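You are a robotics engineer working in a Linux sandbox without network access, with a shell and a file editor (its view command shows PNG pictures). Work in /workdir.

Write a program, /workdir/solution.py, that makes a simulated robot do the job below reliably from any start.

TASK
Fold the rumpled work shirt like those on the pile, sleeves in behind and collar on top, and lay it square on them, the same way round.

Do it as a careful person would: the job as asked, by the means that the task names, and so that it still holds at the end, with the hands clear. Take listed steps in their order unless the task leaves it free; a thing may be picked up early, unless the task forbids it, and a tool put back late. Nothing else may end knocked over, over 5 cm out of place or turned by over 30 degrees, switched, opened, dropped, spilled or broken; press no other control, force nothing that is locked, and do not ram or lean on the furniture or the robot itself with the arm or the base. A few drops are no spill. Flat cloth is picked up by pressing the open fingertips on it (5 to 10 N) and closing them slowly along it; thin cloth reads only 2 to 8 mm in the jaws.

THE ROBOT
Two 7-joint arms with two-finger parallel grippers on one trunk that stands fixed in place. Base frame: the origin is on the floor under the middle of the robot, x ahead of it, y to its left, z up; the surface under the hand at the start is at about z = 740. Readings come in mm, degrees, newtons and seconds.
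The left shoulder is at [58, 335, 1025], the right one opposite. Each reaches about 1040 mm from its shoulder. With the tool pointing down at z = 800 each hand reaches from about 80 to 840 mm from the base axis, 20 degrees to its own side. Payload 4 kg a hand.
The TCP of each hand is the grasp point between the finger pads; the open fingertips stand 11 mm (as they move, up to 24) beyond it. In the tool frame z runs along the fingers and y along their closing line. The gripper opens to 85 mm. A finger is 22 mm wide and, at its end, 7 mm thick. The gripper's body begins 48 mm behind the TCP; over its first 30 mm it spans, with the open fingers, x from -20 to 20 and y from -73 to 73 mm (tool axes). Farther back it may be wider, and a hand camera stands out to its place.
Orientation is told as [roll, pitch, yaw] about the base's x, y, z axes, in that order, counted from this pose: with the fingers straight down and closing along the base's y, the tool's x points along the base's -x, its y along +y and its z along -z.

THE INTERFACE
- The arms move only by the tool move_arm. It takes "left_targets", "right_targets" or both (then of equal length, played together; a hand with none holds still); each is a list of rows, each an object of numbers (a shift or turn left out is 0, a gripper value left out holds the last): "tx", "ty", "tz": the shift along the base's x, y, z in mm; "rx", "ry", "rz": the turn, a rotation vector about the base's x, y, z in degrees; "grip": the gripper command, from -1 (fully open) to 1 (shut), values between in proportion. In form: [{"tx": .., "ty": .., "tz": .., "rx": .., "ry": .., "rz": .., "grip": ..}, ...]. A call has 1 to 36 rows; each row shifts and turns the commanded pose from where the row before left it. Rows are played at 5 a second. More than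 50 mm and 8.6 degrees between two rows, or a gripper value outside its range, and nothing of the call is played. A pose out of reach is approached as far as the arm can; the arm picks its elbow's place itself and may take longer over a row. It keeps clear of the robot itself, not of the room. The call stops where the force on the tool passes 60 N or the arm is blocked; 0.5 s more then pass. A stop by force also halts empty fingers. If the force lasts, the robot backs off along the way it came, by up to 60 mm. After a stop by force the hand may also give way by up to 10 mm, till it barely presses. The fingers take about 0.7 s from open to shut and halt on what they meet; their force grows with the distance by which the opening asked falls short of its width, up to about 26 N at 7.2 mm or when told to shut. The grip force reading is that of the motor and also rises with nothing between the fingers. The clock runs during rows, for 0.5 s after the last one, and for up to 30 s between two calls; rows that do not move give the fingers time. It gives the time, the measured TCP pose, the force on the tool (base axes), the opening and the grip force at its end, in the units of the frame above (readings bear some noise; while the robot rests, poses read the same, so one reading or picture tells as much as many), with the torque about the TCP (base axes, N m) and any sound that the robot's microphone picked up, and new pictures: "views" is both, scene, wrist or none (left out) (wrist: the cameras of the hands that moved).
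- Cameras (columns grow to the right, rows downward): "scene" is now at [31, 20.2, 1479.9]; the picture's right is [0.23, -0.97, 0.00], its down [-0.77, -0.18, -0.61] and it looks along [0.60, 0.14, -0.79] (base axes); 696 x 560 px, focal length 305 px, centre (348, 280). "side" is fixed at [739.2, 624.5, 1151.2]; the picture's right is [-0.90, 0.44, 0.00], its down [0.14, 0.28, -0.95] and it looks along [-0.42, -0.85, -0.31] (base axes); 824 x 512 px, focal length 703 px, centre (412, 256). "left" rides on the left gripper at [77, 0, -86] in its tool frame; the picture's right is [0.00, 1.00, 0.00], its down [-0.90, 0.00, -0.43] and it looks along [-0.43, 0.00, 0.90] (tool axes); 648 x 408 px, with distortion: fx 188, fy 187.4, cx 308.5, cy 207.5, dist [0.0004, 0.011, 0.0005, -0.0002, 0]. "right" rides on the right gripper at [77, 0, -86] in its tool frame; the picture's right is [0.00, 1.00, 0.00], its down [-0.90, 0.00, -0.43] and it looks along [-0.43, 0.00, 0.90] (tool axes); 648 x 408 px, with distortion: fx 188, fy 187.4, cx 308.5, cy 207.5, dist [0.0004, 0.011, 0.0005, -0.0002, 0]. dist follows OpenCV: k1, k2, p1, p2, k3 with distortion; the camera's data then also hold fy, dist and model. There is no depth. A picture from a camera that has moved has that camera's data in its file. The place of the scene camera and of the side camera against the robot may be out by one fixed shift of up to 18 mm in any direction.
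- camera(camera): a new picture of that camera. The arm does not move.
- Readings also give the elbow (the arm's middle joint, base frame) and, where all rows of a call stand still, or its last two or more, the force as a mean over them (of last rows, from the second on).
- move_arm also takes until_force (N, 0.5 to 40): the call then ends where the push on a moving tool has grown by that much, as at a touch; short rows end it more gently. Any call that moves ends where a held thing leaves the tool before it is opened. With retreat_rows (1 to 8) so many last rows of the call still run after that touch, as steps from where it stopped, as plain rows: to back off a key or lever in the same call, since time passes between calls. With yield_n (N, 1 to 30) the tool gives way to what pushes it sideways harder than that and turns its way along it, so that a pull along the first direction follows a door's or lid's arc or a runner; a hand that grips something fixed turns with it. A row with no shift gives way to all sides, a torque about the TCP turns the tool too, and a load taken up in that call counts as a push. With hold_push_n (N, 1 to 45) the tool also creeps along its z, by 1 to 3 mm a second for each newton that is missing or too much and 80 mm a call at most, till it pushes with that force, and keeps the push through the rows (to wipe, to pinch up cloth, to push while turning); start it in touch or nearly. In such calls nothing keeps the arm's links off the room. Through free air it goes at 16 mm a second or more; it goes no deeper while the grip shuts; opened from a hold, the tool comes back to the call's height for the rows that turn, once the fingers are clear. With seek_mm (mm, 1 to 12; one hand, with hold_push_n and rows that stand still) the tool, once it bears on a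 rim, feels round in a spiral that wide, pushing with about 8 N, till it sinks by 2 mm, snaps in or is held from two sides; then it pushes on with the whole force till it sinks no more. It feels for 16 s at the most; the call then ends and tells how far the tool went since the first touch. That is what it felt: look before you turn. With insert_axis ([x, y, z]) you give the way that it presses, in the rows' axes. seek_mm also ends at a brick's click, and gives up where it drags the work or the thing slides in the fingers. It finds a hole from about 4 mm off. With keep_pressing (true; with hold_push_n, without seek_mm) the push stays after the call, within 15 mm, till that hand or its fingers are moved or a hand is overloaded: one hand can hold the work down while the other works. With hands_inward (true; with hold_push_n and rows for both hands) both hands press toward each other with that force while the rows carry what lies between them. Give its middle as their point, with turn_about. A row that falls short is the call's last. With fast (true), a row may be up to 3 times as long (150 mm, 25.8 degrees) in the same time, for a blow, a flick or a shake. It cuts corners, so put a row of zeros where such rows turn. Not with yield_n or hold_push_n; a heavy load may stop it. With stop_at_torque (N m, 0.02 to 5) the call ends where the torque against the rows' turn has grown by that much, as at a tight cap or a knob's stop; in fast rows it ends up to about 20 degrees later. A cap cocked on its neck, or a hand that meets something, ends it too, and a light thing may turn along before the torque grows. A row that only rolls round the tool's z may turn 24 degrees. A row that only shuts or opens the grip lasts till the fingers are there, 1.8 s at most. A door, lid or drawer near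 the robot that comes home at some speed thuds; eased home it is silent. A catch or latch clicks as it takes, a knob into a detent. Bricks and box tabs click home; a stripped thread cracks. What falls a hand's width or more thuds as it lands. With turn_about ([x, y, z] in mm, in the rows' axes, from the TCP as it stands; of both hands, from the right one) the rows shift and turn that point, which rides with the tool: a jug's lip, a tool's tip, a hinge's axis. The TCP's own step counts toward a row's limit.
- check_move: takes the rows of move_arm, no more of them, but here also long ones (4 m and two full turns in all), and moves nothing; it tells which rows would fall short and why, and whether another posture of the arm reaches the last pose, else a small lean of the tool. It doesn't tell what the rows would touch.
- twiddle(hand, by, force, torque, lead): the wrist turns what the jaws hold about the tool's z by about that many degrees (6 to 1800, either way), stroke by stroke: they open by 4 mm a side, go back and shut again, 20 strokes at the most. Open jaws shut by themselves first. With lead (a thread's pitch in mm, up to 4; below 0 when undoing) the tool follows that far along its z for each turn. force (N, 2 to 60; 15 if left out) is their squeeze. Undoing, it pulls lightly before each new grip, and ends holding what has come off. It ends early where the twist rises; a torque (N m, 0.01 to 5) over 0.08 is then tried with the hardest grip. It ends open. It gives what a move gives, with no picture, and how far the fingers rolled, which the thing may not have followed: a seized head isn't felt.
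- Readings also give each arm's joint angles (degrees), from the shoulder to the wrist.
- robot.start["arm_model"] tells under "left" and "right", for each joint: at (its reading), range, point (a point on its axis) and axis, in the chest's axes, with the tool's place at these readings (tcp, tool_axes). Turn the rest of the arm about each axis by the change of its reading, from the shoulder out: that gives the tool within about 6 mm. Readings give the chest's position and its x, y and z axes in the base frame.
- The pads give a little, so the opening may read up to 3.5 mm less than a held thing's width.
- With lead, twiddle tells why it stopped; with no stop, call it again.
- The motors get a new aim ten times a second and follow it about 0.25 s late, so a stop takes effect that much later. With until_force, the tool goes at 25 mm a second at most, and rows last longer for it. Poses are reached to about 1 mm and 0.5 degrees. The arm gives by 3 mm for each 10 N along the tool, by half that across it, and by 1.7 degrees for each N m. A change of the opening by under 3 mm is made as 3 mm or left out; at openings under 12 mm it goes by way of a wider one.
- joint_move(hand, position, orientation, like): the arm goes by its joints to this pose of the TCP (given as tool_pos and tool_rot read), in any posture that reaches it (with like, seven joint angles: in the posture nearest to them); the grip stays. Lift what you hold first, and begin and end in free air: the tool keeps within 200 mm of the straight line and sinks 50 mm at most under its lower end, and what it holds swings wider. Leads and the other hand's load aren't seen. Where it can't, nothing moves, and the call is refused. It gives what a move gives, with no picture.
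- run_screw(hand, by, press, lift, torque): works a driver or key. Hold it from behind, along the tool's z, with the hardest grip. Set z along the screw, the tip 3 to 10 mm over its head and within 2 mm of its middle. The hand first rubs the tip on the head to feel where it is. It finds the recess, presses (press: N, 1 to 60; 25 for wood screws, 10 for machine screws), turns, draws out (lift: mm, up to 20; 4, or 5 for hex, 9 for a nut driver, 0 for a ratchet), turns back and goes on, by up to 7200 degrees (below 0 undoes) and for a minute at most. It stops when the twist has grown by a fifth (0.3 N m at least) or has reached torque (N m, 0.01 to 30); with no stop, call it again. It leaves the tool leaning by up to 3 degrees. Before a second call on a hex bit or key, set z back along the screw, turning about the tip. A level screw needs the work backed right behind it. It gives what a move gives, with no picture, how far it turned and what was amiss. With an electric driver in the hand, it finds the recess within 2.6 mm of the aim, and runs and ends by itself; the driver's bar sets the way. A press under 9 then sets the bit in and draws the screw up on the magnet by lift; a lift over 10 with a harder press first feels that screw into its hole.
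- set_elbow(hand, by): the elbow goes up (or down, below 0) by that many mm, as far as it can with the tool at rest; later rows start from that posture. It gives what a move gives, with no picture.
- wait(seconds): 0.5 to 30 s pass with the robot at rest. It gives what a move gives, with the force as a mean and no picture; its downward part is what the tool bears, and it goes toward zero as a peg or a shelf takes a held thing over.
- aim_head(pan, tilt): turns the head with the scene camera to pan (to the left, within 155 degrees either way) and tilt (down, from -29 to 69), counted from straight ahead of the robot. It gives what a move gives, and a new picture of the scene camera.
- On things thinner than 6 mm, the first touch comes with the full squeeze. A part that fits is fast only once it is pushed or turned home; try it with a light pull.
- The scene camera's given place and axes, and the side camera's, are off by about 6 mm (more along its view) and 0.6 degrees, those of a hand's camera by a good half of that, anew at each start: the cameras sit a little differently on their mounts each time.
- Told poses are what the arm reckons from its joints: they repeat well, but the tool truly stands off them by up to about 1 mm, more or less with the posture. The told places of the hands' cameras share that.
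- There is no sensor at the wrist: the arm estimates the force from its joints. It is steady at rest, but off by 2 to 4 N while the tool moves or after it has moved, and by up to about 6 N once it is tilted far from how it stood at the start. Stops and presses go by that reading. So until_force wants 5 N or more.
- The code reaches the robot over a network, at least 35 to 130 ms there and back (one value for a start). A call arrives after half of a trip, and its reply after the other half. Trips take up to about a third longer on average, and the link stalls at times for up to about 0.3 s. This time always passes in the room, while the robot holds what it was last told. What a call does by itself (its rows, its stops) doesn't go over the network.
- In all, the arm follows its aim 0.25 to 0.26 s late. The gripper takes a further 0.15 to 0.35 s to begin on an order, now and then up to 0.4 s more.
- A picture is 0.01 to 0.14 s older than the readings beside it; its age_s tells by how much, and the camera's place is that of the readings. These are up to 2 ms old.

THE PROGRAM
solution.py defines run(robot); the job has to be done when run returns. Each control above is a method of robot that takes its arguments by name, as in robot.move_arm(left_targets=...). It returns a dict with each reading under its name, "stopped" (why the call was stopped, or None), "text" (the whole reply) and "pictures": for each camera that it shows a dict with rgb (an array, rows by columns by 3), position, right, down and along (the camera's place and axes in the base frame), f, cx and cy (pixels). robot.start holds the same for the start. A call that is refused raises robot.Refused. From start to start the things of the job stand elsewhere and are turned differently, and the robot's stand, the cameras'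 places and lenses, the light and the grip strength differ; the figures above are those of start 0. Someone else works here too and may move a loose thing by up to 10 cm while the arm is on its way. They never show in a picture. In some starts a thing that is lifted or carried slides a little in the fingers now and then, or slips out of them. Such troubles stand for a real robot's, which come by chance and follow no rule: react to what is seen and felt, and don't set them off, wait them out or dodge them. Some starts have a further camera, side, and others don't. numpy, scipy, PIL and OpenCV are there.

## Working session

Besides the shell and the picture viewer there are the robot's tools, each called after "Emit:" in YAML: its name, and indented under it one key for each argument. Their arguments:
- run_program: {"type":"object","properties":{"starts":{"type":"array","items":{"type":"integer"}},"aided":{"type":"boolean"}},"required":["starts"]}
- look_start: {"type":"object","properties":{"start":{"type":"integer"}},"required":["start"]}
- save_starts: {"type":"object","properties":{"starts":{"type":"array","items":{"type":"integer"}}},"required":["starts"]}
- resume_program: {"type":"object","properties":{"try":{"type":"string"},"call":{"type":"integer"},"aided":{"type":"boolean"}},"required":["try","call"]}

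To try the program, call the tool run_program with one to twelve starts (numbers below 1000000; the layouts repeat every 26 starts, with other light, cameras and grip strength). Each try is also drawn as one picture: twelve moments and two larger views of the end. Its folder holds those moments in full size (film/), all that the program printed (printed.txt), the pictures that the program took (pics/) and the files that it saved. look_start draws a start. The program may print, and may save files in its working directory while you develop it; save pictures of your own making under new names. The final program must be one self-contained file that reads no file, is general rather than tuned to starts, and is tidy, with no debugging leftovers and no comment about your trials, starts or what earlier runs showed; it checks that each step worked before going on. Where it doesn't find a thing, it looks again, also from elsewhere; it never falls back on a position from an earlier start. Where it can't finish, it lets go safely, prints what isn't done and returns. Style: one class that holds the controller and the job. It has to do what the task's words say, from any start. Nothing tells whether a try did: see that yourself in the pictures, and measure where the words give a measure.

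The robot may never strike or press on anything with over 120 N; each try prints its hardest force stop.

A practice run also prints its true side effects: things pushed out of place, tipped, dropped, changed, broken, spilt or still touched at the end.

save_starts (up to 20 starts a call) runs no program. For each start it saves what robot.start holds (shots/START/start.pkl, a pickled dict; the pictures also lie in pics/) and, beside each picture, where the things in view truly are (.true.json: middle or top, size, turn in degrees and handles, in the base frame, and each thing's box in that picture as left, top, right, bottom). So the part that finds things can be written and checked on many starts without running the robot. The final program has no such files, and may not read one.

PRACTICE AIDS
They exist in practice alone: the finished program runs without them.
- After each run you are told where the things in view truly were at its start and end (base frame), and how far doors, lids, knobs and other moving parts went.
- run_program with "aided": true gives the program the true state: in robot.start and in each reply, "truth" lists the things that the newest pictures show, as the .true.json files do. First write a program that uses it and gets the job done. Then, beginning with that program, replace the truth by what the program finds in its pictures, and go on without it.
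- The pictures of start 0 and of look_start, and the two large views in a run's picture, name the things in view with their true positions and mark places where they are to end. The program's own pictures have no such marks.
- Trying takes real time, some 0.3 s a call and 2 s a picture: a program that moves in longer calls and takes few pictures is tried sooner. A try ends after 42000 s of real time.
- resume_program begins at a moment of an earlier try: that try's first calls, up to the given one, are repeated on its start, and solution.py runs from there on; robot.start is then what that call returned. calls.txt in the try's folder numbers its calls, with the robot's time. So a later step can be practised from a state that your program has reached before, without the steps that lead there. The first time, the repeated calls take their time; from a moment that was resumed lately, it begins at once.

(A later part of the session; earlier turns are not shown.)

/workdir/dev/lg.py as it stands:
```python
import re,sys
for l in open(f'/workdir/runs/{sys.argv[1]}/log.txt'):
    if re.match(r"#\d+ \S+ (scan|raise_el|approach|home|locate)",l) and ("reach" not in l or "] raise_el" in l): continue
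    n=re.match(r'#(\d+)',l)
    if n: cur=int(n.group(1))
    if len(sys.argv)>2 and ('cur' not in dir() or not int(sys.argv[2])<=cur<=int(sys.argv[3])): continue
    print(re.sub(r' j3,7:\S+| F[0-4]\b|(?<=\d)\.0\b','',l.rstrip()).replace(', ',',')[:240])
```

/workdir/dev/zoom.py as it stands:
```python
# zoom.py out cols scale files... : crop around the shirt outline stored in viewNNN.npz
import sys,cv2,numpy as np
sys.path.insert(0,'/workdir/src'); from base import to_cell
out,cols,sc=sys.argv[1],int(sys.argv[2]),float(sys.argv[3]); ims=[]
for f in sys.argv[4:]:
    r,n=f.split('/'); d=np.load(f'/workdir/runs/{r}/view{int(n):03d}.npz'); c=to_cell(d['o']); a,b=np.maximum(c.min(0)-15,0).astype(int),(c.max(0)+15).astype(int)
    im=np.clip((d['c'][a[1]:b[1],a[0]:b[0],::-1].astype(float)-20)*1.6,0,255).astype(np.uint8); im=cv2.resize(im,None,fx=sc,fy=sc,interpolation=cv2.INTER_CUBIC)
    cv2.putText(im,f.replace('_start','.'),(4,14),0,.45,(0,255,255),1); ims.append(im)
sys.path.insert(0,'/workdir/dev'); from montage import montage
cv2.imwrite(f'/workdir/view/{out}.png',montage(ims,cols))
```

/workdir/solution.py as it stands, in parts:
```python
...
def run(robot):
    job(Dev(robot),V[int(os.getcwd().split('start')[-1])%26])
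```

View /workdir/view/z.png

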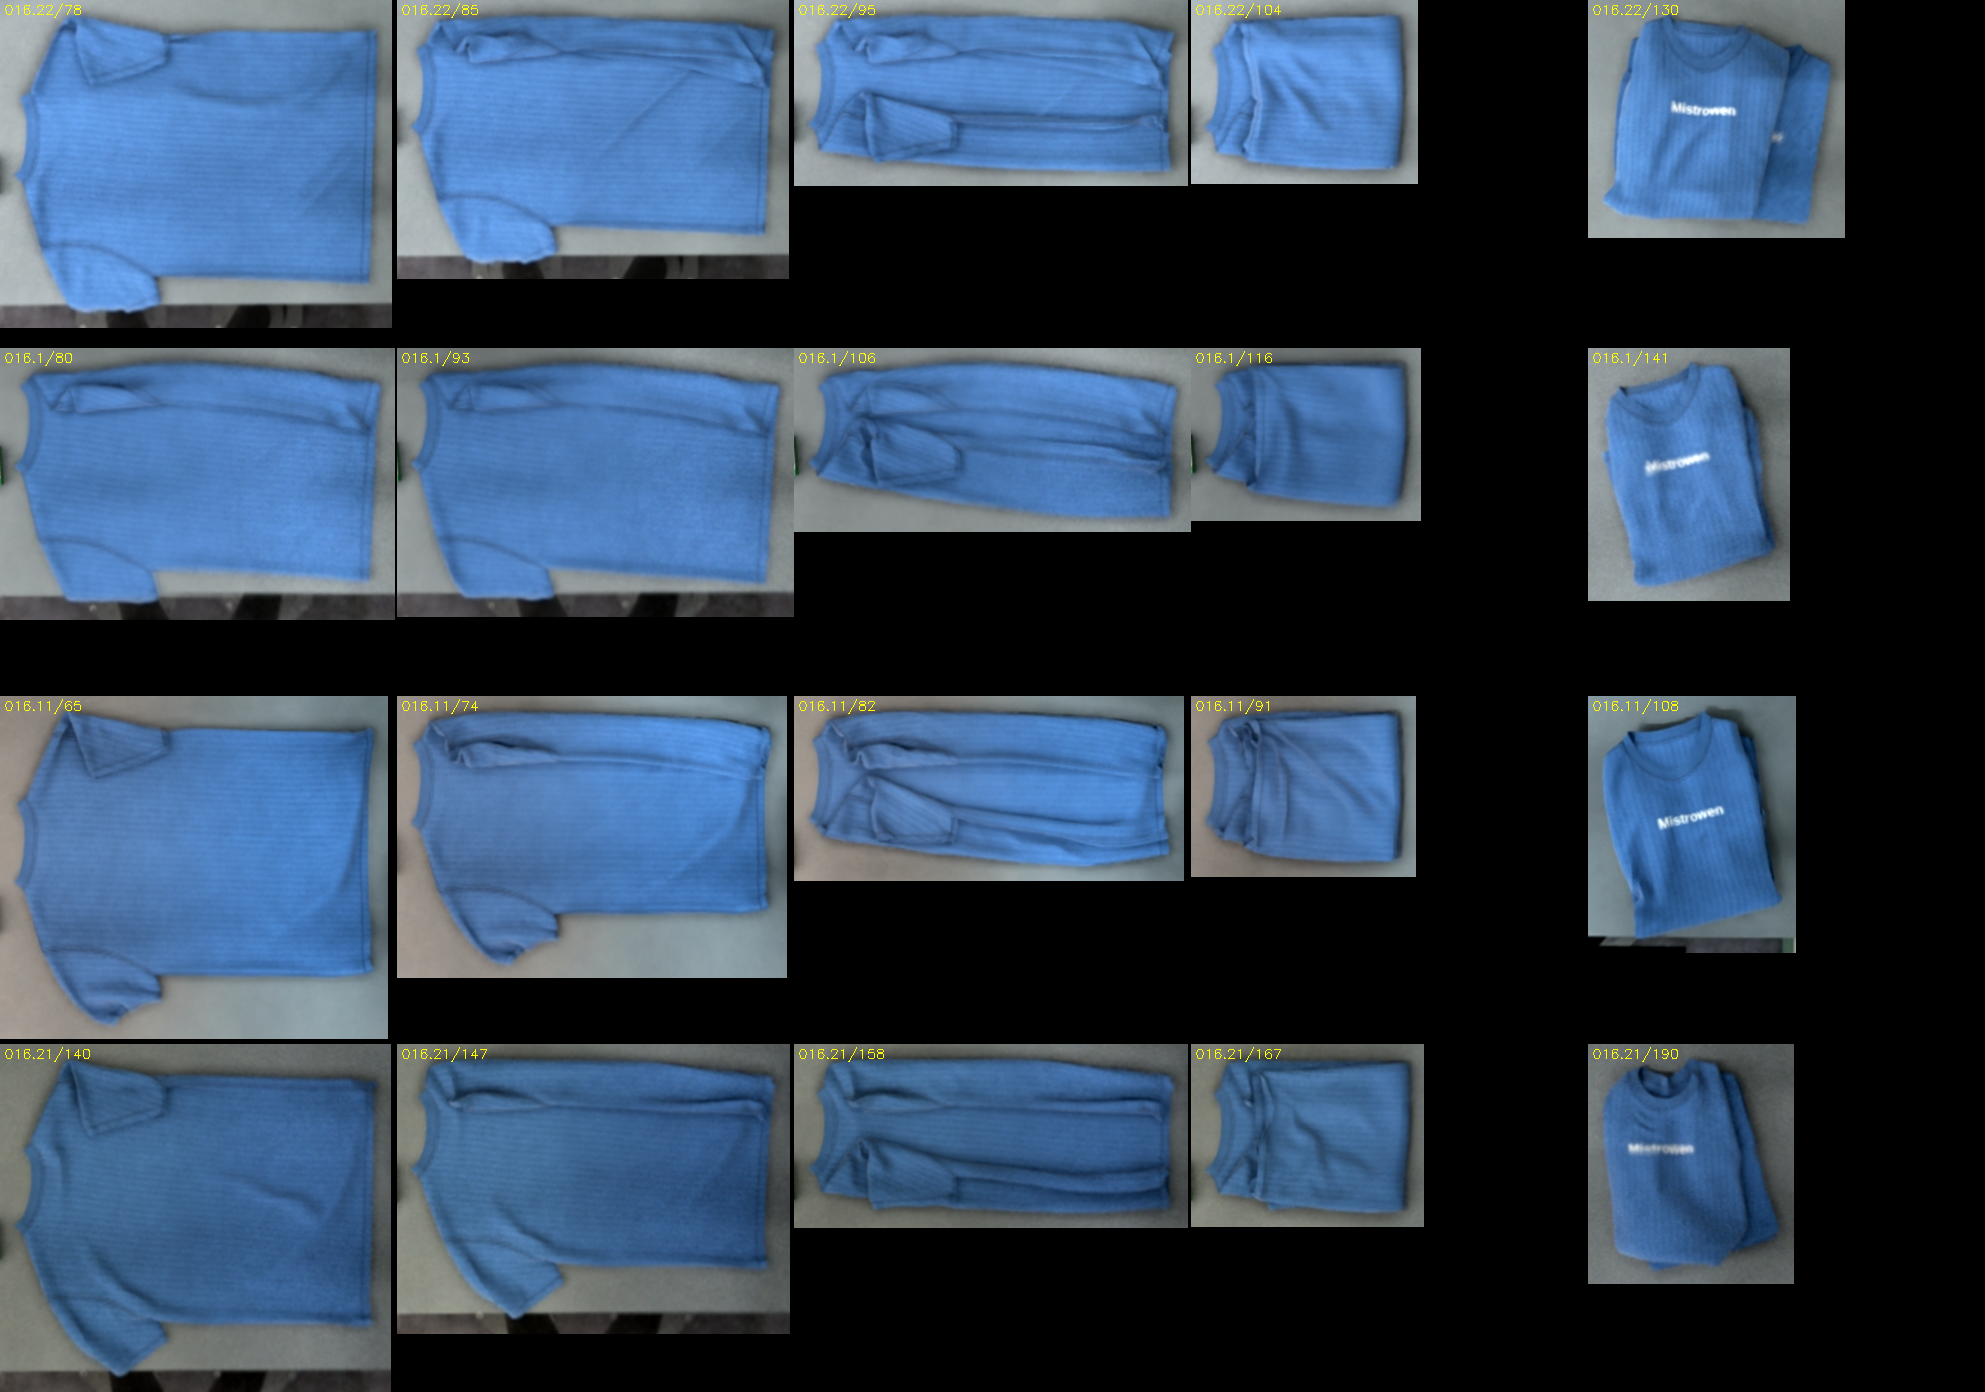

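```bash
cd /workdir; for r in 18 8; do echo == $r; python3 dev/lg.py 016_start$r | grep -v "calibrate\|park<\|release<\|lay<" | cut -c1-200; done;  echo == 21; python3 dev/lg.py 016_start21 | grep -v "calibrate\|park<\|release<\|lay<" | cut -c1-200 | head -60
```

```text
== 18
   >> pile pose=[599.3,-48.1,-0.2] true=[[604,-51,769,0],[610,-60,749,-3]]
   >> bias right bias=[3.3,-5,0] lean=5
     T [[542,507,795],[456,482,741],[519,509,741],[545,370,741]] neck [538,457,744] 0.13 873
   >> bias left bias=[-3.6,-3.9,0] lean=0
   >> ws edge=322 middle=477.5 axis=627 room=814.5
#30 [68.9|142] job<run(0) L[532,481,1100] w85.2 t0 R[442,30,1074] w85.2 t0
     T [[542,507,795],[456,482,741],[519,509,741],[545,370,741]] neck [538,457,744] 0.13 873
   >> flat? pose=[496,389,80.3] collar=15 length=652.2 skew=11.2 hem=9.3 width=0 up=0 creases=0.019
   >> side sign=1 pose=[30.5,623.8,9.1] cost=45 expected=0 up=0
   >> side sign=-1 pose=[952.1,172.3,119.6] cost=42.4 expected=0 up=0
#37 [86.8|342] pinch<take(8) L[574,385,777] w6 t8 R[441,45,1075] w85.2 t0
#38 [90.2|575] lay_by_diagonal<spread(13) L[542,306,1599] w6 t68 F5 R[441,45,1075] w85.2 t0
#39 [93.8|776] lay_by_diagonal<spread(11) L[543,688,1160] w6 t10 R[521,107,1031] w85.2 t1
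#40 [93.8|783] lay_by_diagonal<spread(0) L[543,688,1160] w6 t10 R[521,107,1031] w85.2 t1
SETBACK the cloth is out of reach
#41 [96.1|865] let_go<job(3) L[543,688,1161] w6 t10 R[520,106,1085] w50.5 t1  right hand out of reach,approached as far as the arm can: row 3 (row 3: joint 6 at its end (1 is at the shoulder); short b
#42 [97.5|911] let_go<job(1) L[543,688,1160] w6 t10 R[521,107,1031] w50.5 t1
#44 [102|1071] trail_down<let_go(8) L[562,599,1530] w6 t61 F6 R[441,-81,1074] w50.5 t0
#45 [105.9|1274] trail_down<let_go(16) L[562,198,810] w5.5 t0 R[441,-81,1074] w50.5 t0
     T [[565,491,759],[636,695,742],[594,627,742],[513,146,741]] neck [540,409,743] 0.29 802
== 8
   >> pile pose=[535.4,-707.4,19.5] true=[[534,-708,769,20],[538,-718,749,17]]
   >> bias right bias=[1.9,-3.3,0] lean=5
     T [[494,-43,795],[404,-45,741],[471,-35,741],[463,-176,741]] neck [477,-90,744] 0.13 873
   >> bias left bias=[-0.7,-1.4,0] lean=5
   >> ws edge=218 middle=18 axis=605 room=920.6
#28 [68.2|135] job<run(0) L[455,-43,1098] w85.1 t4 R[439,-511,1075] w85.1 t0
     T [[494,-43,795],[404,-45,741],[471,-35,741],[463,-176,741]] neck [477,-90,744] 0.13 873
   >> flat? pose=[424,-147,44.1] collar=15 length=650.1 skew=10.8 hem=14 width=0 up=0 creases=0.035
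   >> side sign=1 pose=[-29.1,102.5,365.6] cost=44.4 expected=0 up=0
   >> side sign=-1 pose=[816.4,-463.5,106.4] cost=42.9 expected=0 up=0
#36 [90.9|527] pinch<take(8) L[497,-170,778] w6.7 t9 R[442,-509,1073] w85.1 t0
#37 [94.3|760] lay_by_diagonal<spread(13) L[439,-152,1600] w6.7 t77 R[442,-509,1074] w85.1 t0
#38 [98.1|899] lay_by_diagonal<spread(12) L[438,227,1160] w6.4 t0 R[416,-354,1030] w85.1 t0
#39 [98.1|902] lay_by_diagonal<spread(0) L[438,227,1160] w6.4 t0 R[416,-354,1030] w85.1 t0
#42 [105.2|1137] pinch<lay_by_diagonal(6) L[438,227,1160] w6.4 t0 R[504,-22,769] w2.9 t0
     T [[462,-29,750],[773,-334,741],[353,-92,750],[736,378,764]] neck [491,249,742] 0.57 786
   >> flat? pose=[569,-228,66.9] collar=11.9 length=620 skew=8.8 hem=5 width=380.3 up=0 creases=0.024
   >> side sign=1 pose=[576.6,-311.6,101.3] cost=24.1 expected=1 up=0
   >> side sign=-1 pose=[960.8,-180.6,138.9] cost=9.1 expected=1 up=0
#51 [132.8|1883] pinch<take(6) L[379,-3,771] w2.6 t0 R[780,-330,769] w3.2 t3
     T [[343,-324,751],[796,-340,744],[754,213,753],[286,170,741]] neck [581,324,742] 0.91 776
   >> flat? pose=[576,-337,89.9] collar=2.3 length=654.2 skew=1.5 hem=2.6 width=472 up=1 creases=0.001
#61 [160.7|2370] pinch<take(6) L[323,227,771] w2.6 t5 R[353,-316,772] w2.9 t4
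     T [[784,-312,759],[322,-311,747],[299,199,741],[757,216,745]] neck [591,325,742] 0.88 784
   >> flat? pose=[557,-313,86.8] collar=3 length=639.4 skew=3.8 hem=2.9 width=463.2 up=0 creases=0.061
#71 [186.3|2835] pinch<take(6) L[332,267,771] w2.9 t5 R[330,-301,772] w2.9 t7
     T [[365,-347,743],[831,-321,748],[758,238,757],[293,163,741]] neck [595,316,742] 0.91 774 C [[842,-320,742],[851,256,752],[288,201,757],[364,-350,754],[586,21,744]]
   >> flat? pose=[604,-335,90.7] collar=1.5 length=651.6 skew=0.155 hem=2.9 width=470.1 up=1 creases=0.043
#81 [210.3|3385] pinch<take(6) L[337,229,771] w3.2 t5 R[374,-340,771] w2.6 t2
     T [[788,-319,744],[348,-282,742],[293,214,741],[717,225,754]] neck [629,338,742] 0.87 771 C [[835,245,754],[314,259,744],[335,-283,754],[806,-321,742],[584,47,745]]
   >> flat? pose=[571,-304,85.1] collar=3.4 length=643.7 skew=2.5 hem=0.001 width=449.8 up=0 creases=0.049
   >> side sign=1 pose=[491.4,322.8,290.2] cost=11.8 expected=0 up=0
   >> side sign=-1 pose=[603,-294.7,89.8] cost=7 expected=0 up=0
#91 [237.4|3764] pinch<take(8) L[363,-265,772] w3.2 t8 R[440,-593,1075] w85.1 t0
#92 [240.8|3849] trail_down<trail(14) L[458,298,1531] w3.2 t52 R[440,-593,1075] w85.1 t0
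#93 [245.6|3969] trail_down<trail(17) L[458,-262,810] w3.2 t1 R[440,-593,1075] w85.1 t0
     T [[469,87,747],[460,-270,742],[429,267,769],[563,201,741]] neck [420,327,742] 0.36 824 C [[566,386,748],[467,390,755],[437,-279,742],[480,-262,747],[470,124,759]]
#103 [268.8|4145] pinch<take(6) L[532,384,771] w3.2 t0 R[440,-412,1075] w85.1 t0
#105 [273.4|4256] lay_by_diagonal<spread(15) L[437,-152,1600] w3.2 t76 F5 R[440,-412,1075] w85.1 t0
#106 [276.9|4330] lay_by_diagonal<spread(11) L[439,227,1160] w3.2 t0 R[418,-352,1030] w85.1 t0
#107 [276.9|4333] lay_by_diagonal<spread(0) L[439,227,1160] w3.2 t0 R[418,-352,1030] w85.1 t0
#110 [283.7|4527] pinch<lay_by_diagonal(6) L[438,227,1160] w3.2 t0 R[412,-219,771] w3.8 t0
     T [[441,-148,742],[745,-361,753],[411,23,749],[566,350,741]] neck [640,325,756] 0.55 775 C [[775,-352,751],[769,371,747],[542,334,751],[412,-147,753],[628,47,748]]
   >> flat? pose=[585,-259,73.6] collar=10 length=632.2 skew=4.3 hem=17.7 width=320.9 up=0 creases=0.035
   >> side sign=1 pose=[529.6,-276.6,92.2] cost=24.8 expected=1 up=0
   >> side sign=-1 pose=[546,403.9,261.4] cost=26.6 expected=1 up=0
#119 [309.6|4882] pinch<take(8) L[370,228,1075] w84.8 t0 R[748,-344,770] w3.8 t8
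#121 [316.1|5031] trail_down<trail(15) L[439,627,1076] w84.8 t0 R[458,297,1531] w3.5 t77
#122 [320.2|5133] trail_down<trail(17) L[439,627,1076] w84.8 t0 R[457,-261,809] w3.5 t0
     T [[475,4,752],[457,-277,742],[364,239,755],[524,215,741]] neck [466,313,743] 0.31 820 C [[575,369,747],[325,266,752],[444,-286,753],[488,-263,742],[452,120,760]]
#133 [340.3|5283] pinch<take(6) L[556,372,770] w3.5 t0 R[439,-412,1075] w85.1 t0
#134 [344.6|5396] lay_by_diagonal<spread(14) L[439,-153,1600] w3.5 t76 F5 R[439,-412,1075] w85.1 t0
#135 [348.3|5464] lay_by_diagonal<spread(12) L[438,227,1160] w3.2 t0 R[419,-352,1031] w85.1 t0
#136 [348.3|5466] lay_by_diagonal<spread(0) L[438,227,1160] w3.2 t0 R[419,-352,1031] w85.1 t0
#139 [354.3|5577] pinch<lay_by_diagonal(6) L[438,227,1160] w3.2 t0 R[438,-221,771] w3.2 t0
     T [[461,-124,742],[787,-362,753],[440,25,749],[634,358,741]] neck [652,337,748] 0.53 780 C [[797,-353,749],[800,360,762],[607,349,750],[465,-146,744],[657,56,749]]
   >> flat? pose=[621,-250,69.9] collar=9.4 length=646.7 skew=9.5 hem=16 width=314.6 up=0 creases=0.03
   >> side sign=1 pose=[546.9,-276.3,91.8] cost=26.9 expected=1 up=0
   >> side sign=-1 pose=[576.2,417.7,259.7] cost=27.1 expected=1 up=0
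#148 [379.8|5931] pinch<take(8) L[369,228,1075] w85.1 t0 R[775,-342,773] w3.8 t10
#150 [386|6051] trail_down<trail(15) L[439,628,1075] w85.1 t0 R[458,297,1531] w3.8 t77
#151 [390.2|6134] trail_down<trail(17) L[440,628,1075] w85.1 t0 R[458,-262,809] w3.5 t0
     T [[519,12,742],[460,-284,749],[417,265,776],[532,289,741]] neck [477,331,746] 0.32 812 C [[619,323,754],[373,334,760],[433,-271,744],[472,-280,747],[465,126,758]]
#162 [411.7|6242] pinch<take(6) L[564,329,770] w3.8 t0 R[440,-412,1075] w85.1 t0
#163 [415.9|6337] lay_by_diagonal<spread(14) L[439,-151,1600] w3.8 t77 F5 R[440,-412,1075] w85.1 t0
#164 [419.7|6409] lay_by_diagonal<spread(12) L[438,227,1161] w3.8 t0 R[419,-353,1029] w85.1 t0
#165 [419.7|6411] lay_by_diagonal<spread(0) L[438,227,1161] w3.8 t0 R[419,-353,1029] w85.1 t0
#168 [425.8|6517] pinch<lay_by_diagonal(6) L[438,227,1160] w3.8 t0 R[348,-67,770] w3.5 t0
     T [[490,-122,742],[766,-325,742],[462,70,749],[568,324,741]] neck [690,364,753] 0.51 778 C [[797,-307,748],[783,397,758],[535,323,759],[471,-132,751],[662,93,748]]
   >> flat? pose=[618,-230,70.4] collar=9.3 length=649.2 skew=11.9 hem=15.4 width=306.2 up=0 creases=0.029
   >> side sign=1 pose=[573.7,-277.8,98.3] cost=25.6 expected=1 up=0
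   >> side sign=-1 pose=[572.4,434.1,261.4] cost=26.5 expected=1 up=0
#177 [452.6|6883] pinch<take(8) L[369,228,1075] w85.1 t0 R[758,-303,772] w3.8 t7
#179 [458.3|7008] trail_down<trail(15) L[439,628,1075] w85.1 t0 R[458,298,1529] w3.8 t77
#180 [462.5|7103] trail_down<trail(17) L[439,628,1075] w85.1 t0 R[458,-262,810] w3.8 t0
     T [[543,79,764],[472,-266,754],[345,229,741],[507,272,741]] neck [501,331,742] 0.33 803 C [[577,391,754],[518,410,747],[441,-254,762],[479,-265,766],[461,130,758]]
#190 [484.2|7217] pinch<take(6) L[539,409,771] w3.2 t0 R[441,-411,1075] w85.1 t0
#192 [489.5|7303] lay_by_diagonal<spread(15) L[437,-152,1600] w3.2 t76 F5 R[439,-413,1075] w85.1 t0
#193 [492.6|7347] lay_by_diagonal<spread(12) L[438,227,1159] w3.2 t0 R[419,-352,1030] w85.1 t0
#194 [492.6|7349] lay_by_diagonal<spread(0) L[438,227,1159] w3.2 t0 R[419,-352,1030] w85.1 t0
#197 [498.6|7431] pinch<lay_by_diagonal(6) L[438,227,1160] w3.2 t0 R[364,-188,770] w3.5 t1
SETBACK the shirt would not lie flat
#201 [510.4|7598] let_go<job(3) L[779,383,908] w49.9 t5 R[787,-367,838] w24.3 t4
#202 [511.3|7600] let_go<job(2) L[788,384,1000] w49.9 t13 R[787,-367,838] w24.3 t4
#203 [512.9|7602] let_go<job(3) L[788,383,1000] w49.9 t14 R[781,-367,908] w50.6 t4
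#204 [514|7603] let_go<job(2) L[787,383,1000] w49.9 t14 R[787,-367,999] w50.6 t14
     T [[433,-127,760],[779,-348,747],[444,42,745],[613,369,750]] neck [670,339,751] 0.52 773 C [[804,376,751],[588,364,749],[433,-127,760],[771,-358,746],[655,65,748]]
== 21
   >> pile pose=[624.2,-586.3,14.8] true=[[626,-584,769,15],[630,-588,749,12]]
   >> bias right bias=[1.8,-0.2,0] lean=5
     T [[520,-120,795],[429,-126,741],[496,-113,741],[494,-254,741]] neck [504,-168,744] 0.13 873
   >> bias left bias=[-2.1,-6.5,0] lean=10
   >> ws edge=270 middle=-29.5 axis=605 room=759.1
#28 [71|141] job<run(0) L[465,-95,1095] w85.3 t10 R[440,-585,1075] w85.3 t0
     T [[520,-120,795],[429,-126,741],[496,-113,741],[494,-254,741]] neck [504,-168,744] 0.13 873
   >> flat? pose=[453,-226,70.5] collar=15 length=650.1 skew=11.4 hem=10 width=0 up=0 creases=0.034
   >> side sign=1 pose=[-2.1,0.3,8] cost=44.3 expected=0 up=0
   >> side sign=-1 pose=[859.4,-522.9,109.3] cost=43.4 expected=0 up=0
#38 [90.5|308] pinch<take(8) L[523,-244,777] w8.4 t12 R[440,-584,1075] w85.3 t0
#39 [94.6|608] lay_by_diagonal<spread(13) L[490,-201,1600] w7.6 t82 R[440,-584,1075] w85.3 t0
#40 [97.4|780] lay_by_diagonal<spread(11) L[490,180,1160] w6.9 t0 R[470,-399,1029] w85.3 t0
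#41 [97.4|791] lay_by_diagonal<spread(0) L[490,180,1160] w6.9 t0 R[470,-399,1029] w85.3 t0
#44 [108.4|1385] pinch<lay_by_diagonal(6) L[490,181,1160] w6.4 t0 R[594,-182,769] w4.3 t0
     T [[508,-75,747],[769,-421,742],[421,-162,748],[816,305,760]] neck [551,176,742] 0.57 781
   >> flat? pose=[603,-304,64.9] collar=12.5 length=656.4 skew=3.1 hem=7.9 width=366.6 up=0 creases=0.028
   >> side sign=1 pose=[608.5,-369.6,98.3] cost=25.4 expected=1 up=0
   >> side sign=-1 pose=[1023.9,-280.9,136.1] cost=13 expected=1 up=0
#55 [138.9|2027] pinch<take(6) L[453,-73,770] w2.4 t0 R[784,-407,769] w3.2 t4
     T [[338,-369,755],[807,-378,747],[768,162,754],[244,151,715]] neck [591,278,742] 0.92 763
   >> flat? pose=[575,-377,88.8] collar=1.3 length=653 skew=0.12 hem=0.496 width=466.1 up=1 creases=0.027
#67 [168.1|2402] pinch<take(6) L[329,195,772] w2.4 t3 R[352,-361,772] w2.4 t5
     T [[795,-364,746],[333,-372,742],[246,169,713],[743,192,750]] neck [593,280,742] 0.91 765 C [[805,-365,742],[847,207,742],[255,185,733],[321,-371,746],[563,-15,743]]
   >> flat? pose=[563,-369,87.6] collar=2.3 length=650.3 skew=0.649 hem=2.7 width=464.9 up=0 creases=0.044
#77 [194.2|2911] pinch<take(6) L[328,208,771] w5.2 t5 R[335,-360,771] w3.2 t6
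     T [[363,-378,742],[812,-363,754],[733,175,751],[258,159,736]] neck [621,274,742] 0.9 768 C [[832,-367,742],[855,213,748],[258,159,736],[355,-378,752],[591,-21,744]]
   >> flat? pose=[593,-374,87.6] collar=1.5 length=649.2 skew=0.195 hem=3.8 width=448.8 up=1 creases=0.092
#88 [223|3557] pinch<take(6) L[361,199,771] w3.2 t2 R[366,-370,771] w2.4 t3
     T [[791,-370,744],[366,-364,742],[298,143,741],[751,187,746]] neck [623,285,742] 0.89 768 C [[861,212,749],[309,191,752],[355,-362,745],[811,-367,760],[591,-11,744]]
   >> flat? pose=[587,-367,86.8] collar=1.3 length=651.6 skew=1.1 hem=2 width=453.2 up=0 creases=0.072
   >> side sign=1 pose=[480.2,262.9,292.4] cost=11.7 expected=0 up=0
   >> side sign=-1 pose=[596.1,-357.7,89.1] cost=6.1 expected=0 up=0
#98 [251.9|3943] pinch<take(8) L[382,-341,773] w3.2 t12 R[440,-669,1076] w84.8 t0
#99 [255.4|4036] trail_down<trail(14) L[510,180,1530] w2.8 t56 R[440,-669,1076] w84.8 t0
#100 [259.6|4142] trail_down<trail(16) L[510,-310,810] w2.8 t14 R[440,-669,1076] w84.8 t0
     T [[524,13,748],[523,-319,742],[473,181,770],[638,244,742]] neck [435,101,741] 0.32 822 C [[633,255,743],[446,249,757],[481,-314,745],[518,-332,756],[497,56,762]]
#107 [275.4|4260] pinch<take(6) L[576,274,769] w3.2 t0 R[440,-459,1075] w84.8 t0
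#109 [281.5|4402] lay_by_diagonal<spread(14) L[490,-199,1600] w3.2 t81 R[439,-458,1076] w84.8 t0
#110 [284.7|4495] lay_by_diagonal<spread(12) L[490,180,1159] w3.2 t0 R[470,-400,1030] w84.8 t0
#111 [284.7|4502] lay_by_diagonal<spread(0) L[490,180,1159] w3.2 t0 R[470,-400,1030] w84.8 t0
#114 [294.7|4771] pinch<lay_by_diagonal(6) L[490,180,1159] w3.2 t0 R[492,-297,771] w3.6 t0
     T [[504,-151,745],[829,-400,742],[364,-130,748],[788,330,751]] neck [525,203,742] 0.61 778 C [[829,-412,746],[829,310,753],[450,170,742],[364,-154,747],[656,-15,747]]
   >> flat? pose=[600,-281,71.4] collar=12.4 length=639.4 skew=2.8 hem=10.1 width=377 up=0 creases=0.033
   >> side sign=1 pose=[616.1,-342.4,103.1] cost=26 expected=1 up=0
   >> side sign=-1 pose=[982.8,-237.7,138.1] cost=6 expected=1 up=0
#124 [324.6|5174] pinch<take(6) L[394,-54,770] w3.2 t0 R[829,-396,773] w3.6 t11
     T [[367,-396,744],[821,-371,756],[813,164,769],[249,112,681]] neck [551,264,742] 0.92 771 C [[833,-374,753],[854,185,748],[264,161,740],[367,-396,744],[567,-33,742]]
   >> flat? pose=[606,-385,94.9] collar=1.7 length=650.9 skew=0.551 hem=2.1 width=468.2 up=1 creases=0.04
#135 [353.7|5527] pinch<take(6) L[298,162,771] w5.2 t6 R[383,-385,771] w2.4 t2
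     T [[802,-366,752],[373,-367,742],[300,133,741],[741,182,747]] neck [619,281,742] 0.89 767 C [[859,214,749],[320,190,751],[359,-366,745],[820,-375,744],[594,-13,744]]
   >> flat? pose=[589,-371,87.4] collar=2 length=653.5 skew=0.798 hem=1.4 width=466.2 up=0 creases=0.016
#143 [377.4|5914] pinch<take(6) L[849,201,759] w4.1 t20 R[810,-365,756] w3.2 t8
#144 [379.7|5966] fold_over<fold_side(8) L[710,203,756] w4.1 t0 R[674,-355,756] w3.2 t0
     T [[644,-358,762],[373,-366,742],[300,133,741],[727,194,750]] neck [618,283,742] 0.75 786 C [[719,-376,754],[743,272,760],[310,181,751],[360,-366,745],[571,-13,746]]
   >> sides edges=[[-231.3,135.5],[-232.3,144.3],[-241.1,149.7],[-346.1,144.9],[-277,139.3]] neck=[-2.9,652.9]
#154 [398.8|6081] pinch<take(6) L[351,197,756] w3.2 t2 R[371,-356,756] w2.8 t2
#155 [401.2|6134] fold_over<fold_side(9) L[551,184,755] w3.2 t0 R[504,-357,754] w2.8 t0
     T [[638,-358,761],[524,-359,752],[488,197,754],[722,192,750]] neck [613,283,742] 0.53 786 C [[714,-376,754],[734,275,752],[496,285,751],[462,-373,743],[602,-14,747]]
   >> sides edges=[[-127.2,131.3],[-138.2,140.4],[-139,145.7],[-139.9,138.8],[-127.4,133.4]] neck=[-6.1,652.8]
```

```bash
cd /workdir && python3 - <<'E'
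import glob,subprocess
a=[]
for r in ['016_start8','016_start21','016_start22','016_start1','016_start11','016_start18']:
    v=sorted(glob.glob(f'/workdir/runs/{r}/view*.npz'))
    a+=[f'{r}/{int(f[-7:-4])}' for f in {'8':v[2:],'21':v[2:-5],'18':v[2:]}.get(r.split('start')[1],v[2:4])]
print(a)
subprocess.run(['python3','dev/zoom.py','z','6','0.75']+a)
E
```

```text
['016_start8/47', '016_start8/56', '016_start8/66', '016_start8/76', '016_start8/86', '016_start8/98', '016_start8/115', '016_start8/127', '016_start8/144', '016_start8/156', '016_start8/173', '016_start8/185', '016_start8/208', '016_start21/49', '016_start21/60', '016_start21/72', '016_start21/82', '016_start21/93', '016_start21/103', '016_start21/119', '016_start21/129', '016_start22/51', '016_start22/65', '016_start1/46', '016_start1/58', '016_start11/47', '016_start11/56', '016_start18/50']
```

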